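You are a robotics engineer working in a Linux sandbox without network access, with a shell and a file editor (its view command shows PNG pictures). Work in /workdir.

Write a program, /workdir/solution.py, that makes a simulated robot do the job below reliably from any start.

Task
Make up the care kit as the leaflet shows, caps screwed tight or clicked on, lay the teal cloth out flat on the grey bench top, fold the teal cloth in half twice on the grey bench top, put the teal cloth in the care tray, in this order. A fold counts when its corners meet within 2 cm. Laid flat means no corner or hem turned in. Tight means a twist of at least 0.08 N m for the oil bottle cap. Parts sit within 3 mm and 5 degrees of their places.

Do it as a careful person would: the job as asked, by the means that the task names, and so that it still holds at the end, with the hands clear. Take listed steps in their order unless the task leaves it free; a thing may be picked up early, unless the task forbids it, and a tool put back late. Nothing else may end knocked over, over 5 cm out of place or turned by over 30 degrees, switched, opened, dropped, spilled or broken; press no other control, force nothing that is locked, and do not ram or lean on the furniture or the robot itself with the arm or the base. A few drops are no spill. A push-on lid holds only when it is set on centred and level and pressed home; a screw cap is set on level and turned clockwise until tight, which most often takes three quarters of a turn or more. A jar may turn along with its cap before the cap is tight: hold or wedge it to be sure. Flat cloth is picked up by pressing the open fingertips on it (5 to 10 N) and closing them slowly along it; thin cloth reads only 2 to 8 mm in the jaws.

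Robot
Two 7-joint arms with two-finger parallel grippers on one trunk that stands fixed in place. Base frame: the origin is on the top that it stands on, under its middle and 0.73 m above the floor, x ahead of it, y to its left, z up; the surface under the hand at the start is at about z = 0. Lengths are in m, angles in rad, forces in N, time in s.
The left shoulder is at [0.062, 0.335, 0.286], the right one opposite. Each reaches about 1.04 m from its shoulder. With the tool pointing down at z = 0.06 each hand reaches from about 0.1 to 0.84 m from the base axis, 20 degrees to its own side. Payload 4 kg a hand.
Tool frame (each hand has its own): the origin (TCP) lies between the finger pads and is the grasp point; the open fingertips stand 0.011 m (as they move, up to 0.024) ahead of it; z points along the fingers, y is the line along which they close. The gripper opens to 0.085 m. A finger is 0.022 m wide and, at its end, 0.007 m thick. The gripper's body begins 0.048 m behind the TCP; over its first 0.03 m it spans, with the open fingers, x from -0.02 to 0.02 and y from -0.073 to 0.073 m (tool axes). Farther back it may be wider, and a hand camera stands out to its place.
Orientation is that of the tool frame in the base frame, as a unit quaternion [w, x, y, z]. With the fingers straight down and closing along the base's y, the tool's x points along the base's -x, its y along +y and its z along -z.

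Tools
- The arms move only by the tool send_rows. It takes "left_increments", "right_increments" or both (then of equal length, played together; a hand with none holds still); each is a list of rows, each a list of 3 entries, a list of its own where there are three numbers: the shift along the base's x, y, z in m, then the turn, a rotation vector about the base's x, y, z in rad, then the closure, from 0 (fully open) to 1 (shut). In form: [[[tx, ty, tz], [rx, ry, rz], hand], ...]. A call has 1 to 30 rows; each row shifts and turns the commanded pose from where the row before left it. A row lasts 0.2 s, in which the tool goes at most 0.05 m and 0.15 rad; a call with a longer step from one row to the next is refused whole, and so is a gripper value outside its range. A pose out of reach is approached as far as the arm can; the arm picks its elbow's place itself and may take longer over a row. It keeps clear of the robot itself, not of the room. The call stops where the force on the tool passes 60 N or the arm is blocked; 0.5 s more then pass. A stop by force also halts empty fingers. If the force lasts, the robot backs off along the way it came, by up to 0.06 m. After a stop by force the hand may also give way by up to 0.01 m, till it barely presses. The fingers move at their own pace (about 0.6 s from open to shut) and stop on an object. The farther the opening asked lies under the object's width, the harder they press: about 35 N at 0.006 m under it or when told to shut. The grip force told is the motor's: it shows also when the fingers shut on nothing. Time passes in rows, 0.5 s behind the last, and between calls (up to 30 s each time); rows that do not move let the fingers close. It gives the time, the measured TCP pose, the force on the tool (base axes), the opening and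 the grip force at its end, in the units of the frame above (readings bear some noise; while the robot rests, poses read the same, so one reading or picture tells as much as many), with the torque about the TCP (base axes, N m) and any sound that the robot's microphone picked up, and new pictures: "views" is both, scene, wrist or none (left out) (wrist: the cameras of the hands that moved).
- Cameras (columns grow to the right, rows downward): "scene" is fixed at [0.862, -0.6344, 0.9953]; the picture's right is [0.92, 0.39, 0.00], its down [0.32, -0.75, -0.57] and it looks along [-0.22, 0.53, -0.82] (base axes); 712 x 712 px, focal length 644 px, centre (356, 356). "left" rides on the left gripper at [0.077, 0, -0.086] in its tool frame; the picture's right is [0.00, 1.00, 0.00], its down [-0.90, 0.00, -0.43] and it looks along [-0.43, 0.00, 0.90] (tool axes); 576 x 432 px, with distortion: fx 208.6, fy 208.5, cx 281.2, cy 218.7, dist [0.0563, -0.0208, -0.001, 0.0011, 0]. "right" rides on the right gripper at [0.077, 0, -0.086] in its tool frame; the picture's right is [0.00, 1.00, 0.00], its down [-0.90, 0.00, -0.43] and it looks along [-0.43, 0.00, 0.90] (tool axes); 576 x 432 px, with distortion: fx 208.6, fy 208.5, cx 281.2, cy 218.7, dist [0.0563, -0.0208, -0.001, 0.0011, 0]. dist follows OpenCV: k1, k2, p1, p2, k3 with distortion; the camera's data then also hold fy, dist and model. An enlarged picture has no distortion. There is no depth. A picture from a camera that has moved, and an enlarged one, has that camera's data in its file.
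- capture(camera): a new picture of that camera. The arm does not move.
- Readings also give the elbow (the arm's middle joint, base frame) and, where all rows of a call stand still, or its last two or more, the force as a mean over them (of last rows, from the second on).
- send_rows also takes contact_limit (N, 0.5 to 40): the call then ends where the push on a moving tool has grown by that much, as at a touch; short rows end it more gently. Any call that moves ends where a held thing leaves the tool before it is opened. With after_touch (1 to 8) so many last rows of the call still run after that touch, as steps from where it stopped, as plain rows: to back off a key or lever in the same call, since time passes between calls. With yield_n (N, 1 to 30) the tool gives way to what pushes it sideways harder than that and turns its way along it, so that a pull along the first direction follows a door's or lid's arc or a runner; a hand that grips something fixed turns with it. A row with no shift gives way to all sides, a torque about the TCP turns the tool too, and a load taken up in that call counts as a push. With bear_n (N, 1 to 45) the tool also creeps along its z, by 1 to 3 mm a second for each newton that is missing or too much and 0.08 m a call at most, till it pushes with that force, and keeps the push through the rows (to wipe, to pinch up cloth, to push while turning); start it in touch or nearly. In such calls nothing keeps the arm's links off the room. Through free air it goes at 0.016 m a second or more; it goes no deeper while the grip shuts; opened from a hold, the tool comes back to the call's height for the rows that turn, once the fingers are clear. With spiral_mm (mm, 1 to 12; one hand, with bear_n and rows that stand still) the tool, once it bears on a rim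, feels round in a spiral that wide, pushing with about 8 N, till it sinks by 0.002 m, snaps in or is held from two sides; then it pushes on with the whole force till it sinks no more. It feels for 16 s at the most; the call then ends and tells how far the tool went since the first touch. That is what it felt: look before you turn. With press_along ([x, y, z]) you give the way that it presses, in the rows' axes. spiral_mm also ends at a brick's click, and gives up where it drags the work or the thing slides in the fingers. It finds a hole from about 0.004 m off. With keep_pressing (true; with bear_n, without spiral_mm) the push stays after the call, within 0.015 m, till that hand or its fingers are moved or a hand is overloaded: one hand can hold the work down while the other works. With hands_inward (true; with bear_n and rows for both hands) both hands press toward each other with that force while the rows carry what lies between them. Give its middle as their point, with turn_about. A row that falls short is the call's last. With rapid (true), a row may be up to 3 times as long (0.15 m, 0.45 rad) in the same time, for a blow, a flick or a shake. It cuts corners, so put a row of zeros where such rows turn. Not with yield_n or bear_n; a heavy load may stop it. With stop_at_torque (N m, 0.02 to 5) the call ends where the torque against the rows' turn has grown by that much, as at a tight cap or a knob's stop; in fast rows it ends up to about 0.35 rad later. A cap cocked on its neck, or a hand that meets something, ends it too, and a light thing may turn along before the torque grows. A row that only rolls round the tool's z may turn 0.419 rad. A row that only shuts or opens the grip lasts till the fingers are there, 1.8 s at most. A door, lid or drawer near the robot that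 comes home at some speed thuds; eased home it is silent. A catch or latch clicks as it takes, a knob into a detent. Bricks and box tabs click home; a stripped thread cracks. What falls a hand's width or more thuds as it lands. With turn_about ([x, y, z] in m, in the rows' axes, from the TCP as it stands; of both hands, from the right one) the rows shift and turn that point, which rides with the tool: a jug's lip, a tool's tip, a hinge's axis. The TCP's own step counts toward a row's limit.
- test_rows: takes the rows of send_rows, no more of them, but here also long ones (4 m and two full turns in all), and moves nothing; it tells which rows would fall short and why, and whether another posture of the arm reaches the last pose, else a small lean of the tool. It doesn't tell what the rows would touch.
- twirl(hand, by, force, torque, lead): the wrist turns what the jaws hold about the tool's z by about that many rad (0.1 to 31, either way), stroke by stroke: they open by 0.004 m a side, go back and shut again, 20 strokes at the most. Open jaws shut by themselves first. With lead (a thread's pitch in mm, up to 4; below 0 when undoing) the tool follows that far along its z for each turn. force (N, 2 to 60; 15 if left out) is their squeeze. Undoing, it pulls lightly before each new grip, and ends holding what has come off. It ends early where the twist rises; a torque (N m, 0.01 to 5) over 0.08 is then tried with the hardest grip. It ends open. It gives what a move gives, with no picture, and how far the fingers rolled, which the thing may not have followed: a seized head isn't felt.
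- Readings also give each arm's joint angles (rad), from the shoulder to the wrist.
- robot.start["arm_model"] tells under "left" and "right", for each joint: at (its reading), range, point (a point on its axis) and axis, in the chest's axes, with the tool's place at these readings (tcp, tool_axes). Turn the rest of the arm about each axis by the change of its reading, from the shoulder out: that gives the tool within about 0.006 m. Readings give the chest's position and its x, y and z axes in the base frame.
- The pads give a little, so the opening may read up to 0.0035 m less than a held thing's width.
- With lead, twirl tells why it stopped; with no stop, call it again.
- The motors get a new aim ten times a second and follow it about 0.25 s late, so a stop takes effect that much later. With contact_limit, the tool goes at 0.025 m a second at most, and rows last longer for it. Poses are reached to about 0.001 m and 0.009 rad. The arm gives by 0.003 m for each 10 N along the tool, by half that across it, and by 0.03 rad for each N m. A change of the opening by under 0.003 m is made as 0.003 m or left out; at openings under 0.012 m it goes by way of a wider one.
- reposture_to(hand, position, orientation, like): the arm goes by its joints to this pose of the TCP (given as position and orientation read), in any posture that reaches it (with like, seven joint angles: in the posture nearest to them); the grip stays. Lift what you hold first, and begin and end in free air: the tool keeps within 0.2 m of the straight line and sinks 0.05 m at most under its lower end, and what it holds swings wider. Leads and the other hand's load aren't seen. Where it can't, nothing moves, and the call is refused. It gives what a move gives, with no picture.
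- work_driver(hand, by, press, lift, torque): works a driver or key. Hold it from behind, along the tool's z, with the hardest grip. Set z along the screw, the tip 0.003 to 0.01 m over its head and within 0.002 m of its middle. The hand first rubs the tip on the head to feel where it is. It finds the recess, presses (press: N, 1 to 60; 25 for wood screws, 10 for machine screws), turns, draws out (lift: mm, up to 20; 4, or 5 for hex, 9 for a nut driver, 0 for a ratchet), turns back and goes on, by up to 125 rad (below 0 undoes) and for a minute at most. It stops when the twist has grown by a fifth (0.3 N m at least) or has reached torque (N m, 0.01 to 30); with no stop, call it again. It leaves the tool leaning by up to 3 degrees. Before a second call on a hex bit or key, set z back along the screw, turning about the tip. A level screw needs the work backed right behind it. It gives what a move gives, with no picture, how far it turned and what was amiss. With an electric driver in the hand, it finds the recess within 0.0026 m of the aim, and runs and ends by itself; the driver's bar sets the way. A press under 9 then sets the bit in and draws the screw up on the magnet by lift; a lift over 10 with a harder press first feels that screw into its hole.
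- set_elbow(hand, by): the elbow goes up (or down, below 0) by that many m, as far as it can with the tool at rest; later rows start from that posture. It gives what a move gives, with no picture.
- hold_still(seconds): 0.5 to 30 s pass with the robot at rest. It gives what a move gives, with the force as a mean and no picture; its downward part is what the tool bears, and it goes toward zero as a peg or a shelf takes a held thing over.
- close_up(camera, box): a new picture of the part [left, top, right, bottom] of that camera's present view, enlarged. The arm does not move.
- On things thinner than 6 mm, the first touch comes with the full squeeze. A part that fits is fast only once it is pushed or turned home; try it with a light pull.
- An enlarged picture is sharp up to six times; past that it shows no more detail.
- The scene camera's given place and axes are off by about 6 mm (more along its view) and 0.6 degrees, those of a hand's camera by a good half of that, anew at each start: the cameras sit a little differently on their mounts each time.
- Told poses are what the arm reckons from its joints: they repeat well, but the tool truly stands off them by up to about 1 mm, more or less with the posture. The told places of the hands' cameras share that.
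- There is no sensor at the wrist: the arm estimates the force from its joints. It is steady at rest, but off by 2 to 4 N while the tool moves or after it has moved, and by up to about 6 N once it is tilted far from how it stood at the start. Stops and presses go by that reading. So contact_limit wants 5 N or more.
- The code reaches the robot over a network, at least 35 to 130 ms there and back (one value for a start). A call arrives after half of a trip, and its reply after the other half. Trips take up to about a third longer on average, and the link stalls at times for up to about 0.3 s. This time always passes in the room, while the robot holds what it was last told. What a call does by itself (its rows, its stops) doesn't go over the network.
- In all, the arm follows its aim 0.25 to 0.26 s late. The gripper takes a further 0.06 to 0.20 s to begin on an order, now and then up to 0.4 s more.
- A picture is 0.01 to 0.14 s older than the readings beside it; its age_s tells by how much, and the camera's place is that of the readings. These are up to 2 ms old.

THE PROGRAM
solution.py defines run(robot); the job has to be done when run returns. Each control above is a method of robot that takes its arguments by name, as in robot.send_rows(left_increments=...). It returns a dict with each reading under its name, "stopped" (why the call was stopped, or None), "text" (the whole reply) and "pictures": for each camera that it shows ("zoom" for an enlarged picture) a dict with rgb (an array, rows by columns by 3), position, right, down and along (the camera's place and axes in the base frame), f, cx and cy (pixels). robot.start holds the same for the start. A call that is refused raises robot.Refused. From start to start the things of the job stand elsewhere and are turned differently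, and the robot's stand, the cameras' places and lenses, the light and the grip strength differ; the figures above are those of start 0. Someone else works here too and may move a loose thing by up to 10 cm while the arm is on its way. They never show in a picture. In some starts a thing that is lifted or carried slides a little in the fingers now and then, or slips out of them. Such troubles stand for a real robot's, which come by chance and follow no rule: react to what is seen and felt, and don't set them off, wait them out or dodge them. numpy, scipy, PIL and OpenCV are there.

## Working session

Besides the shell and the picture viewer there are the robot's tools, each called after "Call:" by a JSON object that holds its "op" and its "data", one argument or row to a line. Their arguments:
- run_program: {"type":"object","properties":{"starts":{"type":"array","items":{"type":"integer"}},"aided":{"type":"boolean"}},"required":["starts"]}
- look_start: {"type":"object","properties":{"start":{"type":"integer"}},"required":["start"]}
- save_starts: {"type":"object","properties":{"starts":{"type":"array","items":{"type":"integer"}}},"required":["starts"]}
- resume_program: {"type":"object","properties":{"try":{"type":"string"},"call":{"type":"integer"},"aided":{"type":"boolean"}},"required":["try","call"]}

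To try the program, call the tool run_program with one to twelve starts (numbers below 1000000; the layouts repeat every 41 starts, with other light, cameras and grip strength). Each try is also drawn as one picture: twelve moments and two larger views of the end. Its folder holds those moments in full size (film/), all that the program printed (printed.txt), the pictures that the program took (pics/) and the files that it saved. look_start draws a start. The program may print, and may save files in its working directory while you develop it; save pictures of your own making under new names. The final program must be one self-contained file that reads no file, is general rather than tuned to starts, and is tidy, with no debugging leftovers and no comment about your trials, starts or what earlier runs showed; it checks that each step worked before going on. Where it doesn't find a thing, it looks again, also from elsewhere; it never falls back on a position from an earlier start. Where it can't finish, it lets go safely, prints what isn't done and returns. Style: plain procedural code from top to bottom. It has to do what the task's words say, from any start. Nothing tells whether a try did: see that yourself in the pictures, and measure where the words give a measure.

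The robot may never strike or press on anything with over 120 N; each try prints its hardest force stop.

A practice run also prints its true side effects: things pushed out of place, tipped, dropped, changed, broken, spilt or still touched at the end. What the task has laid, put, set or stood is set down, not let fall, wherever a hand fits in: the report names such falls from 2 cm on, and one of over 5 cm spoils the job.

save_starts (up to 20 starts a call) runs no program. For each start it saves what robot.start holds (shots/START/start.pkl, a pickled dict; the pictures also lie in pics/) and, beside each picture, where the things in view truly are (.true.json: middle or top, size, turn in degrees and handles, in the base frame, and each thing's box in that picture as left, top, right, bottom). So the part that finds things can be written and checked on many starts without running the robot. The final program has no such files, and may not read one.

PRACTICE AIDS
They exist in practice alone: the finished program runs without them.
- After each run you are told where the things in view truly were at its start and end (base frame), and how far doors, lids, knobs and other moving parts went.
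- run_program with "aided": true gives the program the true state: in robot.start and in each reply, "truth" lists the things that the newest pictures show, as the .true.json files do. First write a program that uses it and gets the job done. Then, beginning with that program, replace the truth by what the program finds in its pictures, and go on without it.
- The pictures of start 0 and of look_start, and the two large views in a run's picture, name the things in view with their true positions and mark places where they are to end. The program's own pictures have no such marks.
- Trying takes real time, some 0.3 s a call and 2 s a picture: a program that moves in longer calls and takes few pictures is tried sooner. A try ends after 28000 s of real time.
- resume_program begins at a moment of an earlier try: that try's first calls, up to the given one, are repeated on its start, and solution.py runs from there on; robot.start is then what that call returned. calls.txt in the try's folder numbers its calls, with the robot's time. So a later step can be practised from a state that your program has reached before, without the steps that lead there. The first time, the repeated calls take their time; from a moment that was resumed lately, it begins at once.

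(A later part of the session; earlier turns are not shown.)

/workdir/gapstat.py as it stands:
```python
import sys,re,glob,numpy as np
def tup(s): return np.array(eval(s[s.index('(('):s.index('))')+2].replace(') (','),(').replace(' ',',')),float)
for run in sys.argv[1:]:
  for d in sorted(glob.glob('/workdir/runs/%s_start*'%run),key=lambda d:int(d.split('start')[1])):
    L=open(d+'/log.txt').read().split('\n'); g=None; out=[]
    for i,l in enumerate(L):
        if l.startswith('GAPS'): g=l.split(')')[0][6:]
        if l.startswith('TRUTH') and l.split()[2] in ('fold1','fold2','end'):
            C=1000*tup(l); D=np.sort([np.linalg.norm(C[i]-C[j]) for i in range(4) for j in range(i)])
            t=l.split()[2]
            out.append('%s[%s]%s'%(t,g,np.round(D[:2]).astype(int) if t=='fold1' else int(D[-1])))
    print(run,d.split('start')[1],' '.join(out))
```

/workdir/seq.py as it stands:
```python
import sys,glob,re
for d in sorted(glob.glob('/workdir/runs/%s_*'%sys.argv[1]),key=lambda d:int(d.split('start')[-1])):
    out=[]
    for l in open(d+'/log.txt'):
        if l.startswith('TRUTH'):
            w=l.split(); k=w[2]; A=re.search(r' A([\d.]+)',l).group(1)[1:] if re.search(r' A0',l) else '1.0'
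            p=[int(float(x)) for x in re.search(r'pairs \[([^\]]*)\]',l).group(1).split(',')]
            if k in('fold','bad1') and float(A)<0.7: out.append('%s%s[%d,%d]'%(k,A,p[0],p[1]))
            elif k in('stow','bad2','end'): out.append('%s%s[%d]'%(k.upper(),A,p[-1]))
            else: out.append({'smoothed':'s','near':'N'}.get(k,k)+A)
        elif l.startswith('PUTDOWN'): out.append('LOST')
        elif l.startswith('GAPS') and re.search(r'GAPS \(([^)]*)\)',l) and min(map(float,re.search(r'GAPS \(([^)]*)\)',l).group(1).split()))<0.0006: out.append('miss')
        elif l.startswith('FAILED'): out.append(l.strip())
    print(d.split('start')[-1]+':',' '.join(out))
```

Call:
{"op": "run_program", "data": {
  "starts": [82,84,85,87,88,91,93,95,101,106,108,109],
  "aided": true
}}

```text
start 82: the program ran to its end; ended at 932 s after 473 calls; force stops 0; side effects: none; picture: runs/039_start82/film.png
truly, at the start (base frame, m): care tray middle [0.551, 0.288, 0.015], turned 82.0 degrees; beeswax tin middle [0.685, 0.477, 0.028], turned -174.0 degrees; wood soap bottle middle [0.551, 0.453, 0.054], turned 161.0 degrees; worktop oil bottle middle [0.49, 0.464, 0.061], turned 92.0 degrees; oil bottle cap middle [0.442, 0.526, 0.015], turned -42.0 degrees; soap bottle cap middle [0.55, 0.516, 0.018], turned 160.0 degrees; beeswax tin lid middle [0.62, 0.582, 0.012], turned 62.0 degrees; teal cloth middle [0.516, -0.014, 0.019], its own corners [[0.54, -0.124, 0.001], [0.534, -0.014, 0.001], [0.412, 0.083, 0.011], [0.575, -0.045, 0.001]], 24% lying open; grey bench top top [0.34, 0.113, 0.0], turned 90.0 degrees; care tray top [0.586, 0.284, 0.006], turned 82.0 degrees; worktop care leaflet middle [0.26, 0.112, 0.133], turned 90.0 degrees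; care goods board middle [0.573, 0.503, 0.004], turned 92.0 degrees; beige shorts middle [0.217, 0.555, 0.037], its own corners (two of the hem, then the upper outer ends) [[0.226, 0.606, 0.005], [0.107, 0.599, 0.005], [0.094, 0.49, 0.009], [0.244, 0.465, 0.007]], the middle of its top edge [0.139, 0.536, 0.005], 19% lying open; clothes tub middle [0.205, 0.561, 0.03], turned -180.0 degrees; laser bracket middle [0.76, 0.723, 0.311], slid to -0.0 (shut 0.0, open 0.16)
truly, at the end (base frame, m): care tray middle [0.551, 0.288, 0.015], turned 82.0 degrees; beeswax tin middle [0.685, 0.477, 0.028], turned -174.0 degrees; wood soap bottle middle [0.551, 0.453, 0.054], turned 161.0 degrees; worktop oil bottle middle [0.49, 0.464, 0.061], turned 92.0 degrees; oil bottle cap middle [0.442, 0.526, 0.015], turned -42.0 degrees; soap bottle cap middle [0.55, 0.516, 0.018], turned 160.0 degrees; beeswax tin lid middle [0.62, 0.582, 0.012], turned 62.0 degrees; teal cloth middle [0.602, 0.272, 0.011], its own corners [[0.65, 0.195, 0.007], [0.65, 0.194, 0.015], [0.649, 0.192, 0.016], [0.651, 0.193, 0.016]], 25% lying open; grey bench top top [0.34, 0.113, 0.0], turned 90.0 degrees; care tray top [0.586, 0.284, 0.006], turned 82.0 degrees; worktop care leaflet middle [0.26, 0.112, 0.133], turned 90.0 degrees; care goods board middle [0.573, 0.503, 0.004], turned 92.0 degrees
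truly, parts that move: laser bracket slides from 0 (shut) to 160 (open) mm: -0 at the start, -0 to -0 on the way, -0 at the end; laser pole crank turns from 0 (shut) to 2880 (open) degrees: -0 at the start, -0 to -0 on the way, -0 at the end; pilot drill battery release button slides from 0 (shut) to 4 (open) mm: -0 at the start, -0 to -0 on the way, -0 at the end

start 84: the program ran to its end; ended at 820 s after 403 calls; force stops 0; side effects: none; picture: runs/039_start84/film.png
truly, at the start (base frame, m): care tray middle [0.533, 0.308, 0.015], turned 91.0 degrees; beeswax tin middle [0.644, 0.468, 0.028], turned 90.0 degrees; wood soap bottle middle [0.56, 0.464, 0.054], turned 90.0 degrees; worktop oil bottle middle [0.492, 0.455, 0.061], turned 135.0 degrees; oil bottle cap middle [0.495, 0.531, 0.017], turned 126.0 degrees; soap bottle cap middle [0.502, 0.611, 0.01], turned 169.0 degrees; beeswax tin lid middle [0.623, 0.58, 0.012], turned 44.0 degrees; teal cloth middle [0.571, 0.004, 0.021], its own corners [[0.606, -0.1, 0.001], [0.588, -0.012, 0.002], [0.482, 0.105, 0.001], [0.61, -0.014, 0.035]], 19% lying open; grey bench top top [0.34, 0.112, 0.0], turned 90.0 degrees; care tray top [0.568, 0.308, 0.006], turned 91.0 degrees; worktop care leaflet middle [0.26, 0.112, 0.133], turned 90.0 degrees; care goods board middle [0.56, 0.5, 0.004], turned 90.0 degrees; beige shorts middle [0.217, 0.555, 0.037], its own corners (two of the hem, then the upper outer ends) [[0.227, 0.606, 0.005], [0.107, 0.599, 0.005], [0.095, 0.49, 0.009], [0.244, 0.465, 0.007]], the middle of its top edge [0.14, 0.536, 0.005], 19% lying open; clothes tub middle [0.205, 0.561, 0.03], turned 180.0 degrees; laser bracket middle [0.76, 0.723, 0.311], slid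 to -0.0 (shut 0.0, open 0.16)
truly, at the end (base frame, m): care tray middle [0.533, 0.308, 0.015], turned 91.0 degrees; beeswax tin middle [0.644, 0.468, 0.028], turned 90.0 degrees; wood soap bottle middle [0.56, 0.464, 0.054], turned 90.0 degrees; worktop oil bottle middle [0.492, 0.455, 0.061], turned 135.0 degrees; oil bottle cap middle [0.495, 0.531, 0.017], turned 126.0 degrees; soap bottle cap middle [0.502, 0.611, 0.01], turned 169.0 degrees; beeswax tin lid middle [0.623, 0.58, 0.012], turned 44.0 degrees; teal cloth middle [0.576, 0.301, 0.011], its own corners [[0.637, 0.223, 0.013], [0.639, 0.23, 0.016], [0.651, 0.237, 0.008], [0.633, 0.227, 0.011]], 26% lying open; grey bench top top [0.34, 0.112, 0.0], turned 90.0 degrees; care tray top [0.568, 0.308, 0.006], turned 91.0 degrees; worktop care leaflet middle [0.26, 0.112, 0.133], turned 90.0 degrees; care goods board middle [0.56, 0.5, 0.004], turned 90.0 degrees
truly, parts that move: laser bracket slides from 0 (shut) to 160 (open) mm: -0 at the start, -0 to -0 on the way, -0 at the end; laser pole crank turns from 0 (shut) to 2880 (open) degrees: -0 at the start, -0 to -0 on the way, -0 at the end; pilot drill battery release button slides from 0 (shut) to 4 (open) mm: -0 at the start, -0 to -0 on the way, -0 at the end

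start 85: the program ran to its end; ended at 674 s after 333 calls; force stops 0; side effects: none; picture: runs/039_start85/film.png
truly, at the start (base frame, m): care tray middle [0.564, 0.303, 0.015], turned 98.0 degrees; beeswax tin middle [0.694, 0.55, 0.026], turned -90.0 degrees; wood soap bottle middle [0.56, 0.464, 0.054], turned 90.0 degrees; worktop oil bottle middle [0.476, 0.464, 0.061], turned 90.0 degrees; oil bottle cap middle [0.444, 0.518, 0.017], turned 32.0 degrees; soap bottle cap middle [0.614, 0.62, 0.01], turned -170.0 degrees; beeswax tin lid middle [0.528, 0.57, 0.013], turned -32.0 degrees; teal cloth middle [0.506, -0.011, 0.021], its own corners [[0.542, -0.131, 0.004], [0.509, -0.019, 0.001], [0.405, 0.068, 0.001], [0.566, -0.012, 0.011]], 21% lying open; grey bench top top [0.34, 0.113, 0.0], turned 90.0 degrees; care tray top [0.598, 0.308, 0.006], turned 98.0 degrees; care goods board middle [0.56, 0.5, 0.004], turned 90.0 degrees; worktop care leaflet middle [0.26, 0.112, 0.133], turned 90.0 degrees; beige shorts middle [0.217, 0.555, 0.037], its own corners (two of the hem, then the upper outer ends) [[0.226, 0.606, 0.005], [0.107, 0.599, 0.005], [0.094, 0.49, 0.009], [0.244, 0.465, 0.007]], the middle of its top edge [0.139, 0.536, 0.005], 19% lying open; laser bracket middle [0.76, 0.723, 0.311], slid to -0.0 (shut 0.0, open 0.16); clothes tub middle [0.205, 0.561, 0.03], turned -180.0 degrees
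truly, at the end (base frame, m): care tray middle [0.564, 0.303, 0.015], turned 98.0 degrees; beeswax tin middle [0.694, 0.55, 0.026], turned -90.0 degrees; wood soap bottle middle [0.56, 0.464, 0.054], turned 90.0 degrees; worktop oil bottle middle [0.476, 0.464, 0.061], turned 90.0 degrees; oil bottle cap middle [0.444, 0.518, 0.017], turned 32.0 degrees; soap bottle cap middle [0.614, 0.62, 0.01], turned -170.0 degrees; beeswax tin lid middle [0.528, 0.57, 0.013], turned -32.0 degrees; teal cloth middle [0.637, -0.097, 0.009], its own corners [[0.635, -0.256, 0.003], [0.637, -0.187, 0.001], [0.599, 0.069, 0.016], [0.571, -0.083, 0.011]], 32% lying open; grey bench top top [0.34, 0.113, 0.0], turned 90.0 degrees; care tray top [0.598, 0.308, 0.006], turned 98.0 degrees; worktop care leaflet middle [0.26, 0.112, 0.133], turned 90.0 degrees
truly, parts that move: laser bracket slides from 0 (shut) to 160 (open) mm: -0 at the start, -0 to -0 on the way, -0 at the end

start 87: the program ran to its end; ended at 746 s after 367 calls; force stops 0; side effects: none; picture: runs/039_start87/film.png
truly, at the start (base frame, m): care tray middle [0.534, 0.25, 0.015], turned 101.0 degrees; beeswax tin middle [0.697, 0.447, 0.026], turned 86.0 degrees; wood soap bottle middle [0.547, 0.444, 0.054], turned 148.0 degrees; worktop oil bottle middle [0.401, 0.467, 0.054], turned -114.0 degrees; oil bottle cap middle [0.448, 0.572, 0.014], turned -20.0 degrees; soap bottle cap middle [0.549, 0.612, 0.01], turned 23.0 degrees; beeswax tin lid middle [0.526, 0.541, 0.015], turned 91.0 degrees; teal cloth middle [0.479, -0.003, 0.016], its own corners [[0.531, -0.113, 0.004], [0.513, -0.013, 0.001], [0.389, 0.047, 0.001], [0.424, -0.035, 0.006]], 25% lying open; grey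 bench top top [0.34, 0.113, 0.0], turned 90.0 degrees; care tray top [0.568, 0.257, 0.006], turned 101.0 degrees; pilot drill battery release button middle [0.271, 0.941, 0.191], slid to -0.0 (shut 0.0, open 0.004); cabinet screwdriver battery release button middle [0.14, 0.931, 0.191], slid to -0.0 (shut 0.0, open 0.004); pilot drill middle [0.269, 1.009, 0.288], turned 2.0 degrees; cabinet screwdriver middle [0.14, 0.986, 0.285], turned 0.0 degrees; blue quick clamp middle [0.495, 0.934, 0.163], turned 90.0 degrees; pilot drill battery middle [0.269, 1.0, 0.176], turned 2.0 degrees
truly, at the end (base frame, m): care tray middle [0.534, 0.25, 0.015], turned 101.0 degrees; beeswax tin middle [0.697, 0.447, 0.026], turned 86.0 degrees; wood soap bottle middle [0.547, 0.444, 0.054], turned 148.0 degrees; worktop oil bottle middle [0.401, 0.467, 0.054], turned -114.0 degrees; oil bottle cap middle [0.448, 0.572, 0.014], turned -20.0 degrees; soap bottle cap middle [0.549, 0.612, 0.01], turned 23.0 degrees; beeswax tin lid middle [0.526, 0.541, 0.015], turned 91.0 degrees; teal cloth middle [0.584, 0.244, 0.015], its own corners [[0.631, 0.172, 0.038], [0.645, 0.195, 0.008], [0.652, 0.19, 0.007], [0.66, 0.197, 0.014]], 26% lying open; grey bench top top [0.34, 0.113, 0.0], turned 90.0 degrees; care tray top [0.568, 0.257, 0.006], turned 101.0 degrees; worktop care leaflet middle [0.26, 0.112, 0.133], turned 90.0 degrees; care goods board middle [0.56, 0.5, 0.004], turned 90.0 degrees
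truly, parts that move: pilot drill battery release button slides from 0 (shut) to 4 (open) mm: -0 at the start, -0 to -0 on the way, -0 at the end; cabinet screwdriver battery release button slides from 0 (shut) to 4 (open) mm: -0 at the start, -0 to -0 on the way, -0 at the end; laser bracket slides from 0 (shut) to 160 (open) mm: -0 at the start, -0 to -0 on the way, -0 at the end; laser pole crank turns from 0 (shut) to 2880 (open) degrees: -0 at the start, -0 to -0 on the way, -0 at the end

start 88: the program ran to its end; ended at 731 s after 366 calls; force stops 0; side effects: none; picture: runs/039_start88/film.png
truly, at the start (base frame, m): care tray middle [0.565, 0.266, 0.015], turned 81.0 degrees; beeswax tin middle [0.698, 0.479, 0.026], turned 78.0 degrees; wood soap bottle middle [0.566, 0.442, 0.054], turned -159.0 degrees; worktop oil bottle middle [0.401, 0.467, 0.054], turned -12.0 degrees; oil bottle cap middle [0.466, 0.534, 0.017], turned 45.0 degrees; soap bottle cap middle [0.526, 0.544, 0.018], turned -31.0 degrees; beeswax tin lid middle [0.633, 0.587, 0.011], turned 16.0 degrees; teal cloth middle [0.567, 0.026, 0.016], its own corners [[0.6, -0.09, 0.003], [0.59, 0.004, 0.001], [0.478, 0.131, 0.001], [0.566, -0.004, 0.04]], 21% lying open; grey bench top top [0.34, 0.113, 0.0], turned 90.0 degrees; care tray top [0.6, 0.26, 0.006], turned 81.0 degrees; worktop care leaflet middle [0.26, 0.112, 0.133], turned 90.0 degrees; care goods board middle [0.56, 0.5, 0.004], turned 90.0 degrees; beige shorts middle [0.216, 0.555, 0.037], its own corners (two of the hem, then the upper outer ends) [[0.226, 0.606, 0.005], [0.106, 0.599, 0.005], [0.093, 0.49, 0.009], [0.243, 0.465, 0.007]], the middle of its top edge [0.138, 0.537, 0.005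], 19% lying open; clothes tub middle [0.204, 0.561, 0.03], turned 180.0 degrees; laser bracket middle [0.76, 0.723, 0.311], slid to -0.0 (shut 0.0, open 0.16)
truly, at the end (base frame, m): care tray middle [0.565, 0.266, 0.015], turned 81.0 degrees; beeswax tin middle [0.698, 0.479, 0.026], turned 78.0 degrees; wood soap bottle middle [0.566, 0.442, 0.054], turned -159.0 degrees; worktop oil bottle middle [0.401, 0.467, 0.054], turned -12.0 degrees; oil bottle cap middle [0.466, 0.534, 0.017], turned 45.0 degrees; soap bottle cap middle [0.526, 0.544, 0.018], turned -31.0 degrees; beeswax tin lid middle [0.633, 0.587, 0.011], turned 16.0 degrees; teal cloth middle [0.612, 0.247, 0.011], its own corners [[0.664, 0.17, 0.009], [0.666, 0.171, 0.009], [0.67, 0.171, 0.007], [0.666, 0.171, 0.015]], 25% lying open; grey bench top top [0.34, 0.113, 0.0], turned 90.0 degrees; care tray top [0.6, 0.26, 0.006], turned 81.0 degrees; worktop care leaflet middle [0.26, 0.112, 0.133], turned 90.0 degrees; care goods board middle [0.56, 0.5, 0.004], turned 90.0 degrees
truly, parts that move: laser bracket slides from 0 (shut) to 160 (open) mm: -0 at the start, -0 to -0 on the way, -0 at the end; laser pole crank turns from 0 (shut) to 2880 (open) degrees: -0 at the start, -0 to -0 on the way, -0 at the end; pilot drill battery release button slides from 0 (shut) to 4 (open) mm: -0 at the start, -0 to -0 on the way, -0 at the end

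start 91: the program ran to its end; ended at 844 s after 416 calls; force stops 0; side effects: none; picture: runs/039_start91/film.png
truly, at the start (base frame, m): care tray middle [0.555, 0.289, 0.015], turned 91.0 degrees; beeswax tin middle [0.591, 0.459, 0.028], turned 144.0 degrees; wood soap bottle middle [0.654, 0.535, 0.054], turned -179.0 degrees; worktop oil bottle middle [0.4, 0.446, 0.055], turned 111.0 degrees; oil bottle cap middle [0.515, 0.481, 0.017], turned -146.0 degrees; soap bottle cap middle [0.56, 0.538, 0.018], turned 90.0 degrees; beeswax tin lid middle [0.575, 0.616, 0.007], turned -131.0 degrees; teal cloth middle [0.511, 0.011, 0.019], its own corners [[0.533, -0.102, 0.001], [0.51, 0.001, 0.001], [0.423, 0.112, 0.001], [0.561, -0.009, 0.024]], 21% lying open; grey bench top top [0.34, 0.112, 0.0], turned 90.0 degrees; care tray top [0.59, 0.29, 0.006], turned 91.0 degrees; worktop care leaflet middle [0.26, 0.112, 0.133], turned 90.0 degrees; care goods board middle [0.56, 0.5, 0.004], turned 90.0 degrees; beige shorts middle [0.217, 0.555, 0.037], its own corners (two of the hem, then the upper outer ends) [[0.226, 0.606, 0.005], [0.106, 0.599, 0.005], [0.093, 0.49, 0.009], [0.243, 0.465, 0.007]], the middle of its top edge [0.139, 0.537, 0.005], 19% lying open; clothes tub middle [0.205, 0.561, 0.03], turned 180.0 degrees; laser bracket middle [0.76, 0.723, 0.311], slid to -0.0 (shut 0.0, open 0.16)
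truly, at the end (base frame, m): care tray middle [0.555, 0.289, 0.015], turned 91.0 degrees; beeswax tin middle [0.591, 0.459, 0.028], turned 144.0 degrees; wood soap bottle middle [0.654, 0.535, 0.054], turned -179.0 degrees; worktop oil bottle middle [0.4, 0.446, 0.055], turned 111.0 degrees; oil bottle cap middle [0.515, 0.481, 0.017], turned -146.0 degrees; soap bottle cap middle [0.56, 0.538, 0.018], turned 90.0 degrees; beeswax tin lid middle [0.575, 0.616, 0.007], turned -131.0 degrees; teal cloth middle [0.602, 0.279, 0.013], its own corners [[0.665, 0.221, 0.018], [0.65, 0.237, 0.007], [0.661, 0.219, 0.009], [0.669, 0.21, 0.007]], 24% lying open; grey bench top top [0.34, 0.112, 0.0], turned 90.0 degrees; care tray top [0.59, 0.29, 0.006], turned 91.0 degrees; worktop care leaflet middle [0.26, 0.112, 0.133], turned 90.0 degrees; care goods board middle [0.56, 0.5, 0.004], turned 90.0 degrees
truly, parts that move: laser bracket slides from 0 (shut) to 160 (open) mm: -0 at the start, -0 to -0 on the way, -0 at the end; laser pole crank turns from 0 (shut) to 2880 (open) degrees: -0 at the start, -0 to -0 on the way, -0 at the end

start 93: the program ran to its end; ended at 875 s after 421 calls; force stops 0; side effects: none; picture: runs/039_start93/film.png
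truly, at the start (base frame, m): care tray middle [0.52, 0.302, 0.015], turned 89.0 degrees; beeswax tin middle [0.644, 0.468, 0.028], turned 90.0 degrees; wood soap bottle middle [0.527, 0.443, 0.054], turned 24.0 degrees; worktop oil bottle middle [0.466, 0.451, 0.061], turned -93.0 degrees; oil bottle cap middle [0.454, 0.559, 0.017], turned 8.0 degrees; soap bottle cap middle [0.549, 0.511, 0.018], turned 104.0 degrees; beeswax tin lid middle [0.527, 0.619, 0.007], turned -61.0 degrees; teal cloth middle [0.523, -0.009, 0.018], its own corners [[0.571, -0.115, 0.001], [0.532, -0.025, 0.003], [0.434, 0.071, 0.001], [0.485, -0.03, 0.001]], 22% lying open; grey bench top top [0.34, 0.112, 0.0], turned 90.0 degrees; care tray top [0.555, 0.301, 0.006], turned 89.0 degrees; worktop care leaflet middle [0.26, 0.112, 0.133], turned 90.0 degrees; beige shorts middle [0.217, 0.555, 0.037], its own corners (two of the hem, then the upper outer ends) [[0.227, 0.606, 0.005], [0.107, 0.599, 0.005], [0.095, 0.49, 0.009], [0.244, 0.465, 0.007]], the middle of its top edge [0.14, 0.536, 0.005], 19% lying open; care goods board middle [0.56, 0.5, 0.004], turned 90.0 degrees; clothes tub middle [0.205, 0.561, 0.03], turned 180.0 degrees; laser bracket middle [0.76, 0.723, 0.311], slid to -0.0 (shut 0.0, open 0.16)
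truly, at the end (base frame, m): care tray middle [0.52, 0.302, 0.015], turned 89.0 degrees; beeswax tin middle [0.644, 0.468, 0.028], turned 90.0 degrees; wood soap bottle middle [0.527, 0.443, 0.054], turned 24.0 degrees; worktop oil bottle middle [0.466, 0.451, 0.061], turned -93.0 degrees; oil bottle cap middle [0.454, 0.559, 0.017], turned 8.0 degrees; soap bottle cap middle [0.549, 0.511, 0.018], turned 104.0 degrees; beeswax tin lid middle [0.527, 0.619, 0.007], turned -61.0 degrees; teal cloth middle [0.695, -0.018, 0.005], its own corners [[0.713, -0.085, 0.016], [0.661, -0.056, 0.002], [0.761, -0.087, -0.003], [0.764, -0.082, -0.004]], 24% lying open; grey bench top top [0.34, 0.112, 0.0], turned 90.0 degrees; care tray top [0.555, 0.301, 0.006], turned 89.0 degrees; worktop care leaflet middle [0.26, 0.112, 0.133], turned 90.0 degrees
truly, parts that move: laser bracket slides from 0 (shut) to 160 (open) mm: -0 at the start, -0 to -0 on the way, -0 at the end; laser pole crank turns from 0 (shut) to 2880 (open) degrees: -0 at the start, -0 to -0 on the way, -0 at the end; pilot drill battery release button slides from 0 (shut) to 4 (open) mm: -0 at the start, -0 to -0 on the way, -0 at the end

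start 95: the program ran to its end; ended at 971 s after 482 calls; force stops 0; side effects: none; picture: runs/039_start95/film.png
truly, at the start (base frame, m): care tray middle [0.547, 0.239, 0.015], turned -6.0 degrees; beeswax tin middle [0.655, 0.446, 0.028], turned -129.0 degrees; wood soap bottle middle [0.538, 0.443, 0.054], turned -13.0 degrees; worktop oil bottle middle [0.475, 0.48, 0.061], turned 153.0 degrees; oil bottle cap middle [0.467, 0.572, 0.014], turned -67.0 degrees; soap bottle cap middle [0.545, 0.548, 0.018], turned -145.0 degrees; beeswax tin lid middle [0.613, 0.582, 0.011], turned -4.0 degrees; teal cloth middle [0.588, 0.032, 0.022], its own corners [[0.641, -0.058, 0.001], [0.612, 0.039, 0.001], [0.487, 0.11, 0.001], [0.633, 0.023, 0.045]], 16% lying open; grey bench top top [0.34, 0.113, 0.0], turned 90.0 degrees; care tray top [0.543, 0.204, 0.006], turned -6.0 degrees; worktop care leaflet middle [0.26, 0.112, 0.133], turned 90.0 degrees; care goods board middle [0.56, 0.5, 0.004], turned 90.0 degrees; beige shorts middle [0.217, 0.555, 0.037], its own corners (two of the hem, then the upper outer ends) [[0.226, 0.606, 0.005], [0.107, 0.599, 0.005], [0.094, 0.49, 0.009], [0.244, 0.465, 0.007]], the middle of its top edge [0.139, 0.536, 0.005], 19% lying open; clothes tub middle [0.205, 0.561, 0.03], turned -180.0 degrees; laser bracket middle [0.76, 0.723, 0.311], slid to -0.0 (shut 0.0, open 0.16)
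truly, at the end (base frame, m): care tray middle [0.547, 0.239, 0.015], turned -6.0 degrees; beeswax tin middle [0.655, 0.446, 0.028], turned -129.0 degrees; wood soap bottle middle [0.538, 0.443, 0.054], turned -13.0 degrees; worktop oil bottle middle [0.475, 0.48, 0.061], turned 153.0 degrees; oil bottle cap middle [0.467, 0.572, 0.014], turned -67.0 degrees; soap bottle cap middle [0.545, 0.548, 0.018], turned -145.0 degrees; beeswax tin lid middle [0.613, 0.582, 0.011], turned -4.0 degrees; teal cloth middle [0.559, 0.194, 0.012], its own corners [[0.605, 0.113, 0.024], [0.613, 0.118, 0.009], [0.605, 0.114, 0.015], [0.604, 0.113, 0.016]], 24% lying open; grey bench top top [0.34, 0.113, 0.0], turned 90.0 degrees; care tray top [0.543, 0.204, 0.006], turned -6.0 degrees; worktop care leaflet middle [0.26, 0.112, 0.133], turned 90.0 degrees
truly, parts that move: laser bracket slides from 0 (shut) to 160 (open) mm: -0 at the start, -0 to -0 on the way, -0 at the end; laser pole crank turns from 0 (shut) to 2880 (open) degrees: -0 at the start, -0 to -0 on the way, -0 at the end; blue quick clamp release tab slides from 0 (shut) to 4 (open) mm: -0 at the start, -0 to -0 on the way, -0 at the end

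start 101: the program ran to its end; ended at 986 s after 483 calls; force stops 0; side effects: none; picture: runs/039_start101/film.png
truly, at the start (base frame, m): care tray middle [0.55, 0.252, 0.015], turned 68.0 degrees; beeswax tin middle [0.68, 0.455, 0.028], turned 34.0 degrees; wood soap bottle middle [0.579, 0.461, 0.054], turned 91.0 degrees; worktop oil bottle middle [0.459, 0.472, 0.061], turned 150.0 degrees; oil bottle cap middle [0.494, 0.534, 0.017], turned 91.0 degrees; soap bottle cap middle [0.524, 0.617, 0.01], turned 47.0 degrees; beeswax tin lid middle [0.616, 0.617, 0.007], turned 44.0 degrees; teal cloth middle [0.513, 0.008, 0.017], its own corners [[0.561, -0.107, 0.003], [0.548, -0.006, 0.001], [0.413, 0.085, 0.001], [0.501, -0.027, 0.025]], 22% lying open; grey bench top top [0.34, 0.113, 0.0], turned 90.0 degrees; care tray top [0.582, 0.239, 0.006], turned 68.0 degrees; care goods board middle [0.579, 0.497, 0.004], turned 91.0 degrees; worktop care leaflet middle [0.26, 0.112, 0.133], turned 90.0 degrees; beige shorts middle [0.217, 0.555, 0.037], its own corners (two of the hem, then the upper outer ends) [[0.226, 0.606, 0.005], [0.107, 0.599, 0.005], [0.094, 0.49, 0.009], [0.244, 0.465, 0.007]], the middle of its top edge [0.139, 0.536, 0.005], 19% lying open; clothes tub middle [0.205, 0.561, 0.03], turned -180.0 degrees; laser bracket middle [0.76, 0.723, 0.311], slid to -0.0 (shut 0.0, open 0.16)
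truly, at the end (base frame, m): care tray middle [0.55, 0.252, 0.015], turned 68.0 degrees; beeswax tin middle [0.68, 0.455, 0.028], turned 34.0 degrees; wood soap bottle middle [0.579, 0.461, 0.054], turned 91.0 degrees; worktop oil bottle middle [0.459, 0.472, 0.061], turned 150.0 degrees; oil bottle cap middle [0.494, 0.534, 0.017], turned 91.0 degrees; soap bottle cap middle [0.524, 0.617, 0.01], turned 47.0 degrees; beeswax tin lid middle [0.616, 0.617, 0.007], turned 44.0 degrees; teal cloth middle [0.69, -0.043, 0.003], its own corners [[0.769, -0.1, 0.002], [0.761, -0.107, -0.006], [0.761, -0.108, -0.001], [0.744, -0.115, 0.002]], 27% lying open; grey bench top top [0.34, 0.113, 0.0], turned 90.0 degrees; care tray top [0.582, 0.239, 0.006], turned 68.0 degrees; worktop care leaflet middle [0.26, 0.112, 0.133], turned 90.0 degrees
truly, parts that move: laser bracket slides from 0 (shut) to 160 (open) mm: -0 at the start, -0 to -0 on the way, -0 at the end; laser pole crank turns from 0 (shut) to 2880 (open) degrees: -0 at the start, -0 to -0 on the way, -0 at the end; blue quick clamp release tab slides from 0 (shut) to 4 (open) mm: -0 at the start, -0 to -0 on the way, -0 at the end

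start 106: the program ran to its end; ended at 696 s after 350 calls; force stops 0; side effects: none; picture: runs/039_start106/film.png
truly, at the start (base frame, m): care tray middle [0.524, 0.286, 0.015], turned 85.0 degrees; beeswax tin middle [0.698, 0.475, 0.026], turned 95.0 degrees; wood soap bottle middle [0.456, 0.439, 0.054], turned -171.0 degrees; worktop oil bottle middle [0.494, 0.522, 0.061], turned -53.0 degrees; oil bottle cap middle [0.69, 0.539, 0.015], turned 134.0 degrees; soap bottle cap middle [0.542, 0.608, 0.01], turned -150.0 degrees; beeswax tin lid middle [0.623, 0.621, 0.007], turned 36.0 degrees; teal cloth middle [0.536, 0.016, 0.016], its own corners [[0.536, -0.131, 0.005], [0.548, -0.001, 0.001], [0.451, 0.134, 0.001], [0.618, 0.06, 0.001]], 27% lying open; grey bench top top [0.34, 0.112, 0.0], turned 90.0 degrees; care tray top [0.559, 0.283, 0.006], turned 85.0 degrees; care goods board middle [0.56, 0.5, 0.004], turned 90.0 degrees; worktop care leaflet middle [0.26, 0.112, 0.133], turned 90.0 degrees; laser bracket middle [0.76, 0.723, 0.311], slid to -0.0 (shut 0.0, open 0.16); beige shorts middle [0.217, 0.555, 0.037], its own corners (two of the hem, then the upper outer ends) [[0.227, 0.606, 0.005], [0.107, 0.599, 0.005], [0.095, 0.49, 0.009], [0.244, 0.465, 0.007]], the middle of its top edge [0.14, 0.536, 0.005], 19% lying open; clothes tub middle [0.205, 0.561, 0.03], turned 180.0 degrees
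truly, at the end (base frame, m): care tray middle [0.524, 0.286, 0.015], turned 85.0 degrees; beeswax tin middle [0.698, 0.475, 0.026], turned 95.0 degrees; wood soap bottle middle [0.456, 0.439, 0.054], turned -171.0 degrees; worktop oil bottle middle [0.494, 0.522, 0.061], turned -53.0 degrees; oil bottle cap middle [0.69, 0.539, 0.015], turned 134.0 degrees; soap bottle cap middle [0.542, 0.608, 0.01], turned -150.0 degrees; beeswax tin lid middle [0.623, 0.621, 0.007], turned 36.0 degrees; teal cloth middle [0.441, -0.062, 0.008], its own corners [[0.408, 0.05, 0.032], [0.437, -0.16, 0.007], [0.426, -0.19, 0.017], [0.578, -0.007, 0.018]], 41% lying open; grey bench top top [0.34, 0.112, 0.0], turned 90.0 degrees; care tray top [0.559, 0.283, 0.006], turned 85.0 degrees; worktop care leaflet middle [0.26, 0.112, 0.133], turned 90.0 degrees
truly, parts that move: laser bracket slides from 0 (shut) to 160 (open) mm: -0 at the start, -0 to -0 on the way, -0 at the end; laser pole crank turns from 0 (shut) to 2880 (open) degrees: -0 at the start, -0 to -0 on the way, -0 at the end

start 108: the program ran to its end; ended at 567 s after 269 calls; force stops 0; side effects: none; picture: runs/039_start108/film.png
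truly, at the start (base frame, m): care tray middle [0.557, 0.251, 0.015], turned 111.0 degrees; beeswax tin middle [0.644, 0.468, 0.028], turned 90.0 degrees; wood soap bottle middle [0.583, 0.468, 0.054], turned -97.0 degrees; worktop oil bottle middle [0.503, 0.47, 0.061], turned 69.0 degrees; oil bottle cap middle [0.429, 0.534, 0.014], turned -176.0 degrees; soap bottle cap middle [0.528, 0.614, 0.01], turned 112.0 degrees; beeswax tin lid middle [0.601, 0.578, 0.012], turned 122.0 degrees; teal cloth middle [0.528, -0.013, 0.019], its own corners [[0.578, -0.123, 0.002], [0.563, -0.021, 0.008], [0.41, 0.059, 0.001], [0.591, -0.011, 0.009]], 20% lying open; grey bench top top [0.34, 0.113, 0.0], turned 90.0 degrees; care tray top [0.59, 0.264, 0.006], turned 111.0 degrees; care goods board middle [0.56, 0.5, 0.004], turned 90.0 degrees; worktop care leaflet middle [0.26, 0.112, 0.133], turned 90.0 degrees; laser bracket middle [0.76, 0.723, 0.311], slid to -0.0 (shut 0.0, open 0.16); beige shorts middle [0.217, 0.555, 0.037], its own corners (two of the hem, then the upper outer ends) [[0.226, 0.606, 0.005], [0.107, 0.599, 0.005], [0.094, 0.49, 0.009], [0.244, 0.465, 0.007]], the middle of its top edge [0.139, 0.536, 0.005], 19% lying open; clothes tub middle [0.205, 0.561, 0.03], turned -180.0 degrees
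truly, at the end (base frame, m): care tray middle [0.557, 0.251, 0.015], turned 111.0 degrees; beeswax tin middle [0.644, 0.468, 0.028], turned 90.0 degrees; wood soap bottle middle [0.583, 0.468, 0.054], turned -97.0 degrees; worktop oil bottle middle [0.503, 0.47, 0.061], turned 69.0 degrees; oil bottle cap middle [0.429, 0.534, 0.014], turned -176.0 degrees; soap bottle cap middle [0.528, 0.614, 0.01], turned 112.0 degrees; beeswax tin lid middle [0.601, 0.578, 0.012], turned 122.0 degrees; teal cloth middle [0.61, -0.164, 0.007], its own corners [[0.603, -0.223, 0.003], [0.658, 0.009, 0.01], [0.436, -0.163, 0.001], [0.639, -0.234, 0.002]], 53% lying open; grey bench top top [0.34, 0.113, 0.0], turned 90.0 degrees; care tray top [0.59, 0.264, 0.006], turned 111.0 degrees; worktop care leaflet middle [0.26, 0.112, 0.133], turned 90.0 degrees
truly, parts that move: laser bracket slides from 0 (shut) to 160 (open) mm: -0 at the start, -0 to -0 on the way, -0 at the end; laser pole crank turns from 0 (shut) to 2880 (open) degrees: -0 at the start, -0 to -0 on the way, -0 at the end; pilot drill battery release button slides from 0 (shut) to 4 (open) mm: -0 at the start, -0 to -0 on the way, -0 at the end

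start 109: the program ran to its end; ended at 749 s after 373 calls; force stops 0; side effects: none; picture: runs/039_start109/film.png
truly, at the start (base frame, m): care tray middle [0.525, 0.299, 0.015], turned 91.0 degrees; beeswax tin middle [0.638, 0.474, 0.028], turned 92.0 degrees; wood soap bottle middle [0.554, 0.446, 0.054], turned 66.0 degrees; worktop oil bottle middle [0.395, 0.446, 0.055], turned -90.0 degrees; oil bottle cap middle [0.454, 0.517, 0.017], turned -179.0 degrees; soap bottle cap middle [0.517, 0.62, 0.01], turned 27.0 degrees; beeswax tin lid middle [0.588, 0.548, 0.015], turned -112.0 degrees; teal cloth middle [0.576, 0.046, 0.017], its own corners [[0.646, -0.047, 0.001], [0.607, 0.039, 0.003], [0.489, 0.127, 0.001], [0.509, -0.006, 0.001]], 27% lying open; grey bench top top [0.34, 0.112, 0.0], turned 90.0 degrees; care tray top [0.56, 0.3, 0.006], turned 91.0 degrees; worktop care leaflet middle [0.26, 0.112, 0.133], turned 90.0 degrees; care goods board middle [0.553, 0.503, 0.004], turned 92.0 degrees; beige shorts middle [0.216, 0.555, 0.037], its own corners (two of the hem, then the upper outer ends) [[0.226, 0.606, 0.005], [0.105, 0.599, 0.005], [0.093, 0.49, 0.009], [0.243, 0.465, 0.007]], the middle of its top edge [0.138, 0.537, 0.005], 19% lying open; clothes tub middle [0.204, 0.561, 0.03], turned 180.0 degrees; laser bracket middle [0.76, 0.723, 0.311], slid to -0.0 (shut 0.0, open 0.16)
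truly, at the end (base frame, m): care tray middle [0.525, 0.299, 0.015], turned 91.0 degrees; beeswax tin middle [0.638, 0.474, 0.028], turned 92.0 degrees; wood soap bottle middle [0.554, 0.446, 0.054], turned 66.0 degrees; worktop oil bottle middle [0.395, 0.446, 0.055], turned -90.0 degrees; oil bottle cap middle [0.454, 0.517, 0.017], turned -179.0 degrees; soap bottle cap middle [0.517, 0.62, 0.01], turned 27.0 degrees; beeswax tin lid middle [0.588, 0.548, 0.015], turned -112.0 degrees; teal cloth middle [0.569, 0.289, 0.01], its own corners [[0.638, 0.222, 0.012], [0.63, 0.229, 0.018], [0.642, 0.216, 0.008], [0.621, 0.212, 0.012]], 26% lying open; grey bench top top [0.34, 0.112, 0.0], turned 90.0 degrees; care tray top [0.56, 0.3, 0.006], turned 91.0 degrees; worktop care leaflet middle [0.26, 0.112, 0.133], turned 90.0 degrees; care goods board middle [0.553, 0.503, 0.004], turned 92.0 degrees
truly, parts that move: laser bracket slides from 0 (shut) to 160 (open) mm: -0 at the start, -0 to -0 on the way, -0 at the end; laser pole crank turns from 0 (shut) to 2880 (open) degrees: -0 at the start, -0 to -0 on the way, -0 at the end; pilot drill battery release button slides from 0 (shut) to 4 (open) mm: -0 at the start, -0 to -0 on the way, -0 at the end
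```

```bash
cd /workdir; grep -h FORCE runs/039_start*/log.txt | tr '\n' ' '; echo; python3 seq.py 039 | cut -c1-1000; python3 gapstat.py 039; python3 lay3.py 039
```

```text
FORCE end FORCE end FORCE fold2 FORCE fold1 FORCE fold2 FORCE fold2 FORCE end FORCE fold2 FORCE fold1 FORCE end FORCE fold1 FORCE end 
82: ends.24 hem.36 miss hem.35 miss hem.33 scr.49 hem.55 scr.86 scr.86 N.91 brushed.93 s.94 s.95 scr.95 scr.89 N.92 s.95 s.95 s.97 s.97 s.97 flat.97 slid1.95 slid1.94 fold1.50 slid2.50 slid2.50 fold2.25 one.25 scr.51 scr.69 N.89 brushed.93 centred.94 s.96 s.97 s.98 s.98 flat.98 slid1.95 fold1.49 slid2.49 slid2.49 fold2.25 slid4.25 stowed.24 END.24[10]
84: ends.18 hem.26 scr.70 N.87 brushed.89 centred.93 scr.93 N.95 s.96 s.98 s.98 s.98 flat.98 slid1.98 fold1.50 slid2.50 slid2.50 fold2.25 one.25 ends.38 hem.42 one.43 ends.39 hem.52 scr.81 N.92 s.97 s.98 flat.98 slid1.96 fold1.50 slid2.49 slid2.49 fold2.25 slid4.25 stowed.25 END.25[21]
85: ends.20 hem.39 scr.61 scr.86 N.95 s.97 s.98 flat.98 slid1.97 fold1.49 slid2.50 slid2.50 fold2.26 slid4.25 missed.25 slid4.26 slid4.26 missed.25 slid4.25 missed.24 one.24 ends.37 scr.43 scr.55 scr.52 one.50 ends.28 scr.32
87: one.24 ends.22 hem.25 scr.40 scr.65 N.94 s.96 s.96 s.96 s.97 flat.97 slid1.95 fold1.49 slid2.49 slid2.49 fold2.24 one.24 ends.42 hem.52 scr.73 N.95 s.96 s.97 s.97 flat.97 slid1.96 fold1.50 slid2.50 slid2.50 fold2.25 slid4.25 stowed.25 END.24[45]
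88: ends.19 ends.21 hem.57 scr.71 N.86 s.88 scr.88 N.93 s.97 s.99 s.99 s1.0 flat1.0 slid1.95 slid1.94 fold1.50 one.50 ends.38 scr.49 N.96 brushed.96 s.97 s.98 s.98 s.98 s.99 flat.99 slid1.95 fold1.50 slid2.50 slid2.49 fold2.25 slid4.25 slid4.25 stowed.24 END.24[9]
91: ends.20 scr.34 scr.69 scr.81 N.94 s.97 s.99 s1.0 s.99 flat.99 slid1.98 fold1.50 slid2.50 slid2.50 fold2.25 slid4.25 stowed.23 END.23[14] one.24 ends.31 hem.41 scr.50 N.93 s.95 centred.95 s.96 s.97 s.98 flat.98 slid1.97 slid1.97 fold1.50 slid2.50 slid2.50 fold2.25 slid4.25 stowed.24 END.24[33]
93: ends.22 ends.24 scr.38 hem.50 scr.56 scr.88 N.92 brushed.95 s.93 s.93 s.94 s.94 scr.94 N.96 s.97 s.98 s.98 flat.98 slid1.94 fold1.48 one.49 ends.43 hem.45 scr.67 scr.72 N.95 s.96 s.97 s.98 flat.98 slid1.95 fold1.47 slid2.47 slid2.47 fold2.24 slid4.23 missed.23 slid4.24 missed.23 slid4.24 missed.23 one.23
95: one.16 ends.27 hem.47 scr.65 scr.80 N.94 s.95 s.97 s.98 s.98 s.97 flat.97 slid1.96 slid1.94 fold1.49 slid2.49 slid2.49 slid2.49 fold2.25 slid4.27 missed.25 slid4.26 slid4.26 missed.23 slid4.25 missed.21 one.22 ends.42 scr.42 hem.55 scr.87 N.92 s.96 s.96 s.98 s.96 s.97 flat.97 slid1.93 fold1.48 slid2.48 slid2.49 fold2.25 slid4.25 stowed.23 END.23[18] one.24
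101: ends.21 ends.22 hem.29 scr.77 N.94 s.96 s.97 s.98 s.98 flat.98 slid1.96 fold1.50 slid2.50 slid2.50 fold2.26 slid4.26 slid4.26 stowed.24 END.24[30] one.25 ends.32 one.22 ends.36 hem.46 N.94 s.94 s.96 s.96 s.95 s.95 s.97 flat.97 slid1.97 slid1.97 fold1.49 slid2.49 slid2.50 fold2.25 slid4.25 slid4.25 slid4.26 missed.26 slid4.26 missed.25 slid4.26 missed.26 one.26
106: ends.26 hem.42 scr.51 scr.76 N.93 brushed.95 scr.95 N.93 brushed.93 scr.93 N.95 s.96 scr.96 N.95 brushed.96 hem.96 N.97 brushed.98 scr.98 N.97 s.99 s1.0 s1.0 flat1.0 slid1.98 slid1.96 fold1.50 slid2.50 slid2.50 fold2.26 slid4.25 stowed.25 END.25[22] one.26 ends.34 hem.41
108: one.19 ends.20 hem.30 scr.71 N.92 s.96 s.96 s.96 s.97 s.98 flat.98 slid1.95 slid1.93 fold1.50 slid2.50 slid2.49 slid2.49 fold2.24 one.24 ends.35 hem.27 miss hem.27 LOST one.40 ends.45 scr.53
109: ends.26 hem.30 scr.78 N.90 brushed.93 s.95 s.94 centred.95 s.95 s.95 s.96 s.97 scr.97 N.95 brushed.97 s.99 s.99 flat.99 slid1.99 fold1.49 one.50 scr.46 N.94 s.94 s.94 centred.96 s.96 s.96 s.97 centred.97 flat.97 slid1.97 fold1.50 slid2.50 slid2.50 fold2.25 slid4.25 slid4.25 stowed.25 END.25[22]
039 82 fold1[0.0016 0.0087][ 7 14] fold2[0.0021 0.0021]10 fold1[0.0016 0.0016][ 3 20] fold2[0.0023 0.0021]13 end[0.0039 0.0028]9
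039 84 fold1[0.0015 0.0015][9 9] fold2[0.0021 0.0021]11 fold1[0.0015 0.0015][ 4 13] fold2[0.0112 0.0021]16 end[0.0032 0.0029]20
039 85 fold1[0.0016 0.0016][13 19] fold2[0.0104 0.0016]19
039 87 fold1[0.0015 0.0015][12 17] fold2[0.0095 0.002]27 fold1[0.0015 0.0015][ 9 20] fold2[0.0025 0.002]22 end[0.0107 0.0027]45
039 88 fold1[0.0017 0.0017][ 4 14] fold1[0.0017 0.0017][ 6 10] fold2[0.0024 0.0024]10 end[0.0041 0.0031]8
039 91 fold1[0.0083 0.0017][10 16] fold2[0.0023 0.002]16 end[0.0036 0.0033]14 fold1[0.0017 0.0017][ 8 10] fold2[0.0106 0.002]19 end[0.0069 0.0033]33
039 93 fold1[0.0021 0.0016][14 31] fold1[0.0016 0.0016][46 50] fold2[0.0023 0.0021]108
039 95 fold1[0.0016 0.0012][6 9] fold2[0.0021 0.0021]19 fold1[0.0016 0.0016][ 9 20] fold2[0.0021 0.0016]18 end[0.0037 0.0028]17
039 101 fold1[0.0015 0.0012][ 7 20] fold2[0.0015 0.002]30 end[0.0032 0.0027]29 fold1[0.0015 0.0012][1 9] fold2[0.0015 0.0015]22
039 106 fold1[0.0017 0.0017][ 9 26] fold2[0.002 0.0023]23 end[0.0043 0.0032]22
039 108 fold1[0.0017 0.0017][10 16] fold2[0.002 0.002]15
039 109 fold1[0.0016 0.0016][ 6 12] fold1[0.0016 0.0016][ 8 16] fold2[0.0021 0.0021]20 end[0.0036 0.0029]21
039 82 e(2-1)( -3  -2) e(3-4)( -1  -7) |f2 u( -2   2  -6) v( -4   2   6) 10
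039 82 e(2-1)(-16  -8) e(3-4)( -2  -2) |f2 u( -2  -4  -5) v(  2   8   8) 13 |cl u( -1  -4  -4) v(  5   9  10) 14 |en u(  0  -1   1) v(  1   3   2) 9
039 84 e(2-1)(  4   7) e(3-4)(  7  -4) |f2 u(  3   5   0) v(  3   9   9) 11
039 84 e(2-1)(-11   4) e(3-4)(  0  -1) |f2 u(-15  -9 -11) v(  6   9   5) 16 |cl u(-15  -9  -9) v( 10  12  10) 18 |en u(-18 -14 -12) v( 10  14   7) 20
039 85 e(2-1)(  2   0) e(3-4)( 14 -12) |f2 u(  0  -6 -13) v(  7  -1  -7) 19
039 87 e(2-1)(-11  -2) e(3-4)( -4  -1) |f2 u(-16 -16 -14) v( -1   0   2) 27
039 87 e(2-1)( -8  -5) e(3-4)(-20   2) |f2 u( -6 -21  -3) v( -6   4   4) 22 |cl u( -7 -22   4) v( -1  26   5) 35 |en u( -6 -24   9) v( -6  14  -5) 45
039 88 e(2-1)( -6   0) e(3-4)(  3  -6) |f2 u( -6  -6  -9) v(  0   2   2) 10 |cl u( -4  -4  -5) v(  2   5   5) 9 |en u( -4  -6  -4) v(  1   2   1) 8
039 91 e(2-1)(-13   0) e(3-4)(  2  -7) |f2 u(-13  -2  -8) v(  8   5   7) 16 |cl u(-14  -5  -6) v( 13  11   9) 21 |en u( -6  -1  -1) v( 12  11   8) 14
039 91 e(2-1)( -5   6) e(3-4)( -3  -4) |f2 u( -5   0 -10) v(  3  15   9) 19 |cl u(  9  12   7) v( 14  25  20) 38 |en u( 11  18  15) v( 18  27  16) 33
039 93 e(2-1)(-43  -4) e(3-4)(-43  -6) |f2 u(-50 -108  -8) v(  4 -14   8) 108
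039 95 e(2-1)( -9  -2) e(3-4)( -5   3) |f2 u( -9  -1   4) v( -1  11  10) 19
039 95 e(2-1)(-10  -8) e(3-4)(  1  -6) |f2 u( -7  -7  -9) v( -2  -1   1) 18 |cl u( -8  -9  -7) v(  6   7   8) 13 |en u( -8  -8  -7) v(  5   6   6) 17
039 101 e(2-1)(-17  10) e(3-4)( -4  -6) |f2 u(-21   9   4) v(  9   3  11) 30 |cl u(-21  10   4) v( 12   6  11) 31 |en u(-20  10   6) v(  5   3   7) 29
039 101 e(2-1)(  1  -1) e(3-4)( -8  -1) |f2 u(  2 -19  -2) v( -3   4  -8) 22
039 106 e(2-1)( -8   3) e(3-4)(-12 -21) |f2 u( -8 -14 -11) v(  2  -8   6) 23 |cl u(-10 -18  -8) v(  4  -1  10) 21 |en u(-13 -21  -9) v(  1  -7   0) 22
039 108 e(2-1)(-11  -5) e(3-4)(  1  -6) |f2 u( -7  -4  -6) v( -4   2  10) 15
039 109 e(2-1)(-15   6) e(3-4)(  3  -5) |f2 u(-19  -1 -12) v(  7   0   0) 20 |cl u(-19  -1  -9) v( 10   5   7) 21 |en u(-21  -4 -12) v(  4  -6 -13) 21
fold2: d(2-1) u v, d(3-4) u v, top pair - bottom pair u v
 [ 0.3  1.4  2.6  4.3 -2.2  3.3] [4.2 3.9 5.6 5.4 6.6 4.9]
f2 slid4 10 u [-3.   0.5  0.6  1.9] [1.5 1.7 1.5 2.5] v [-0.7  0.2  0.2  0.1] [0.9 0.5 0.3 0.9]
slid4 clamped 10 u [ 1.5 -0.7 -1.5  0.7] [2.6 1.5 2.3 3.3] v [-3.2  0.5  2.6  0.1] [1.7 1.5 4.2 2.6]
clamped laid 10 u [ 1.  -0.4 -1.3  0.7] [0.8 0.7 1.2 0.6] v [ 0.8  0.7 -0.4 -1.1] [1.6 0.6 1.3 0.8]
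laid end 10 u [-1.6  0.3  0.7  0.6] [2.7 1.7 2.  1.8] v [ 2.4  0.  -0.1 -2.3] [4.  2.1 2.5 3.1]
f2 end 10 u [-2.  -0.3 -1.6  3.9] [4.7 1.5 2.4 3.2] v [-0.6  1.4  2.4 -3.2] [3.9 2.1 2.9 3. ]
```

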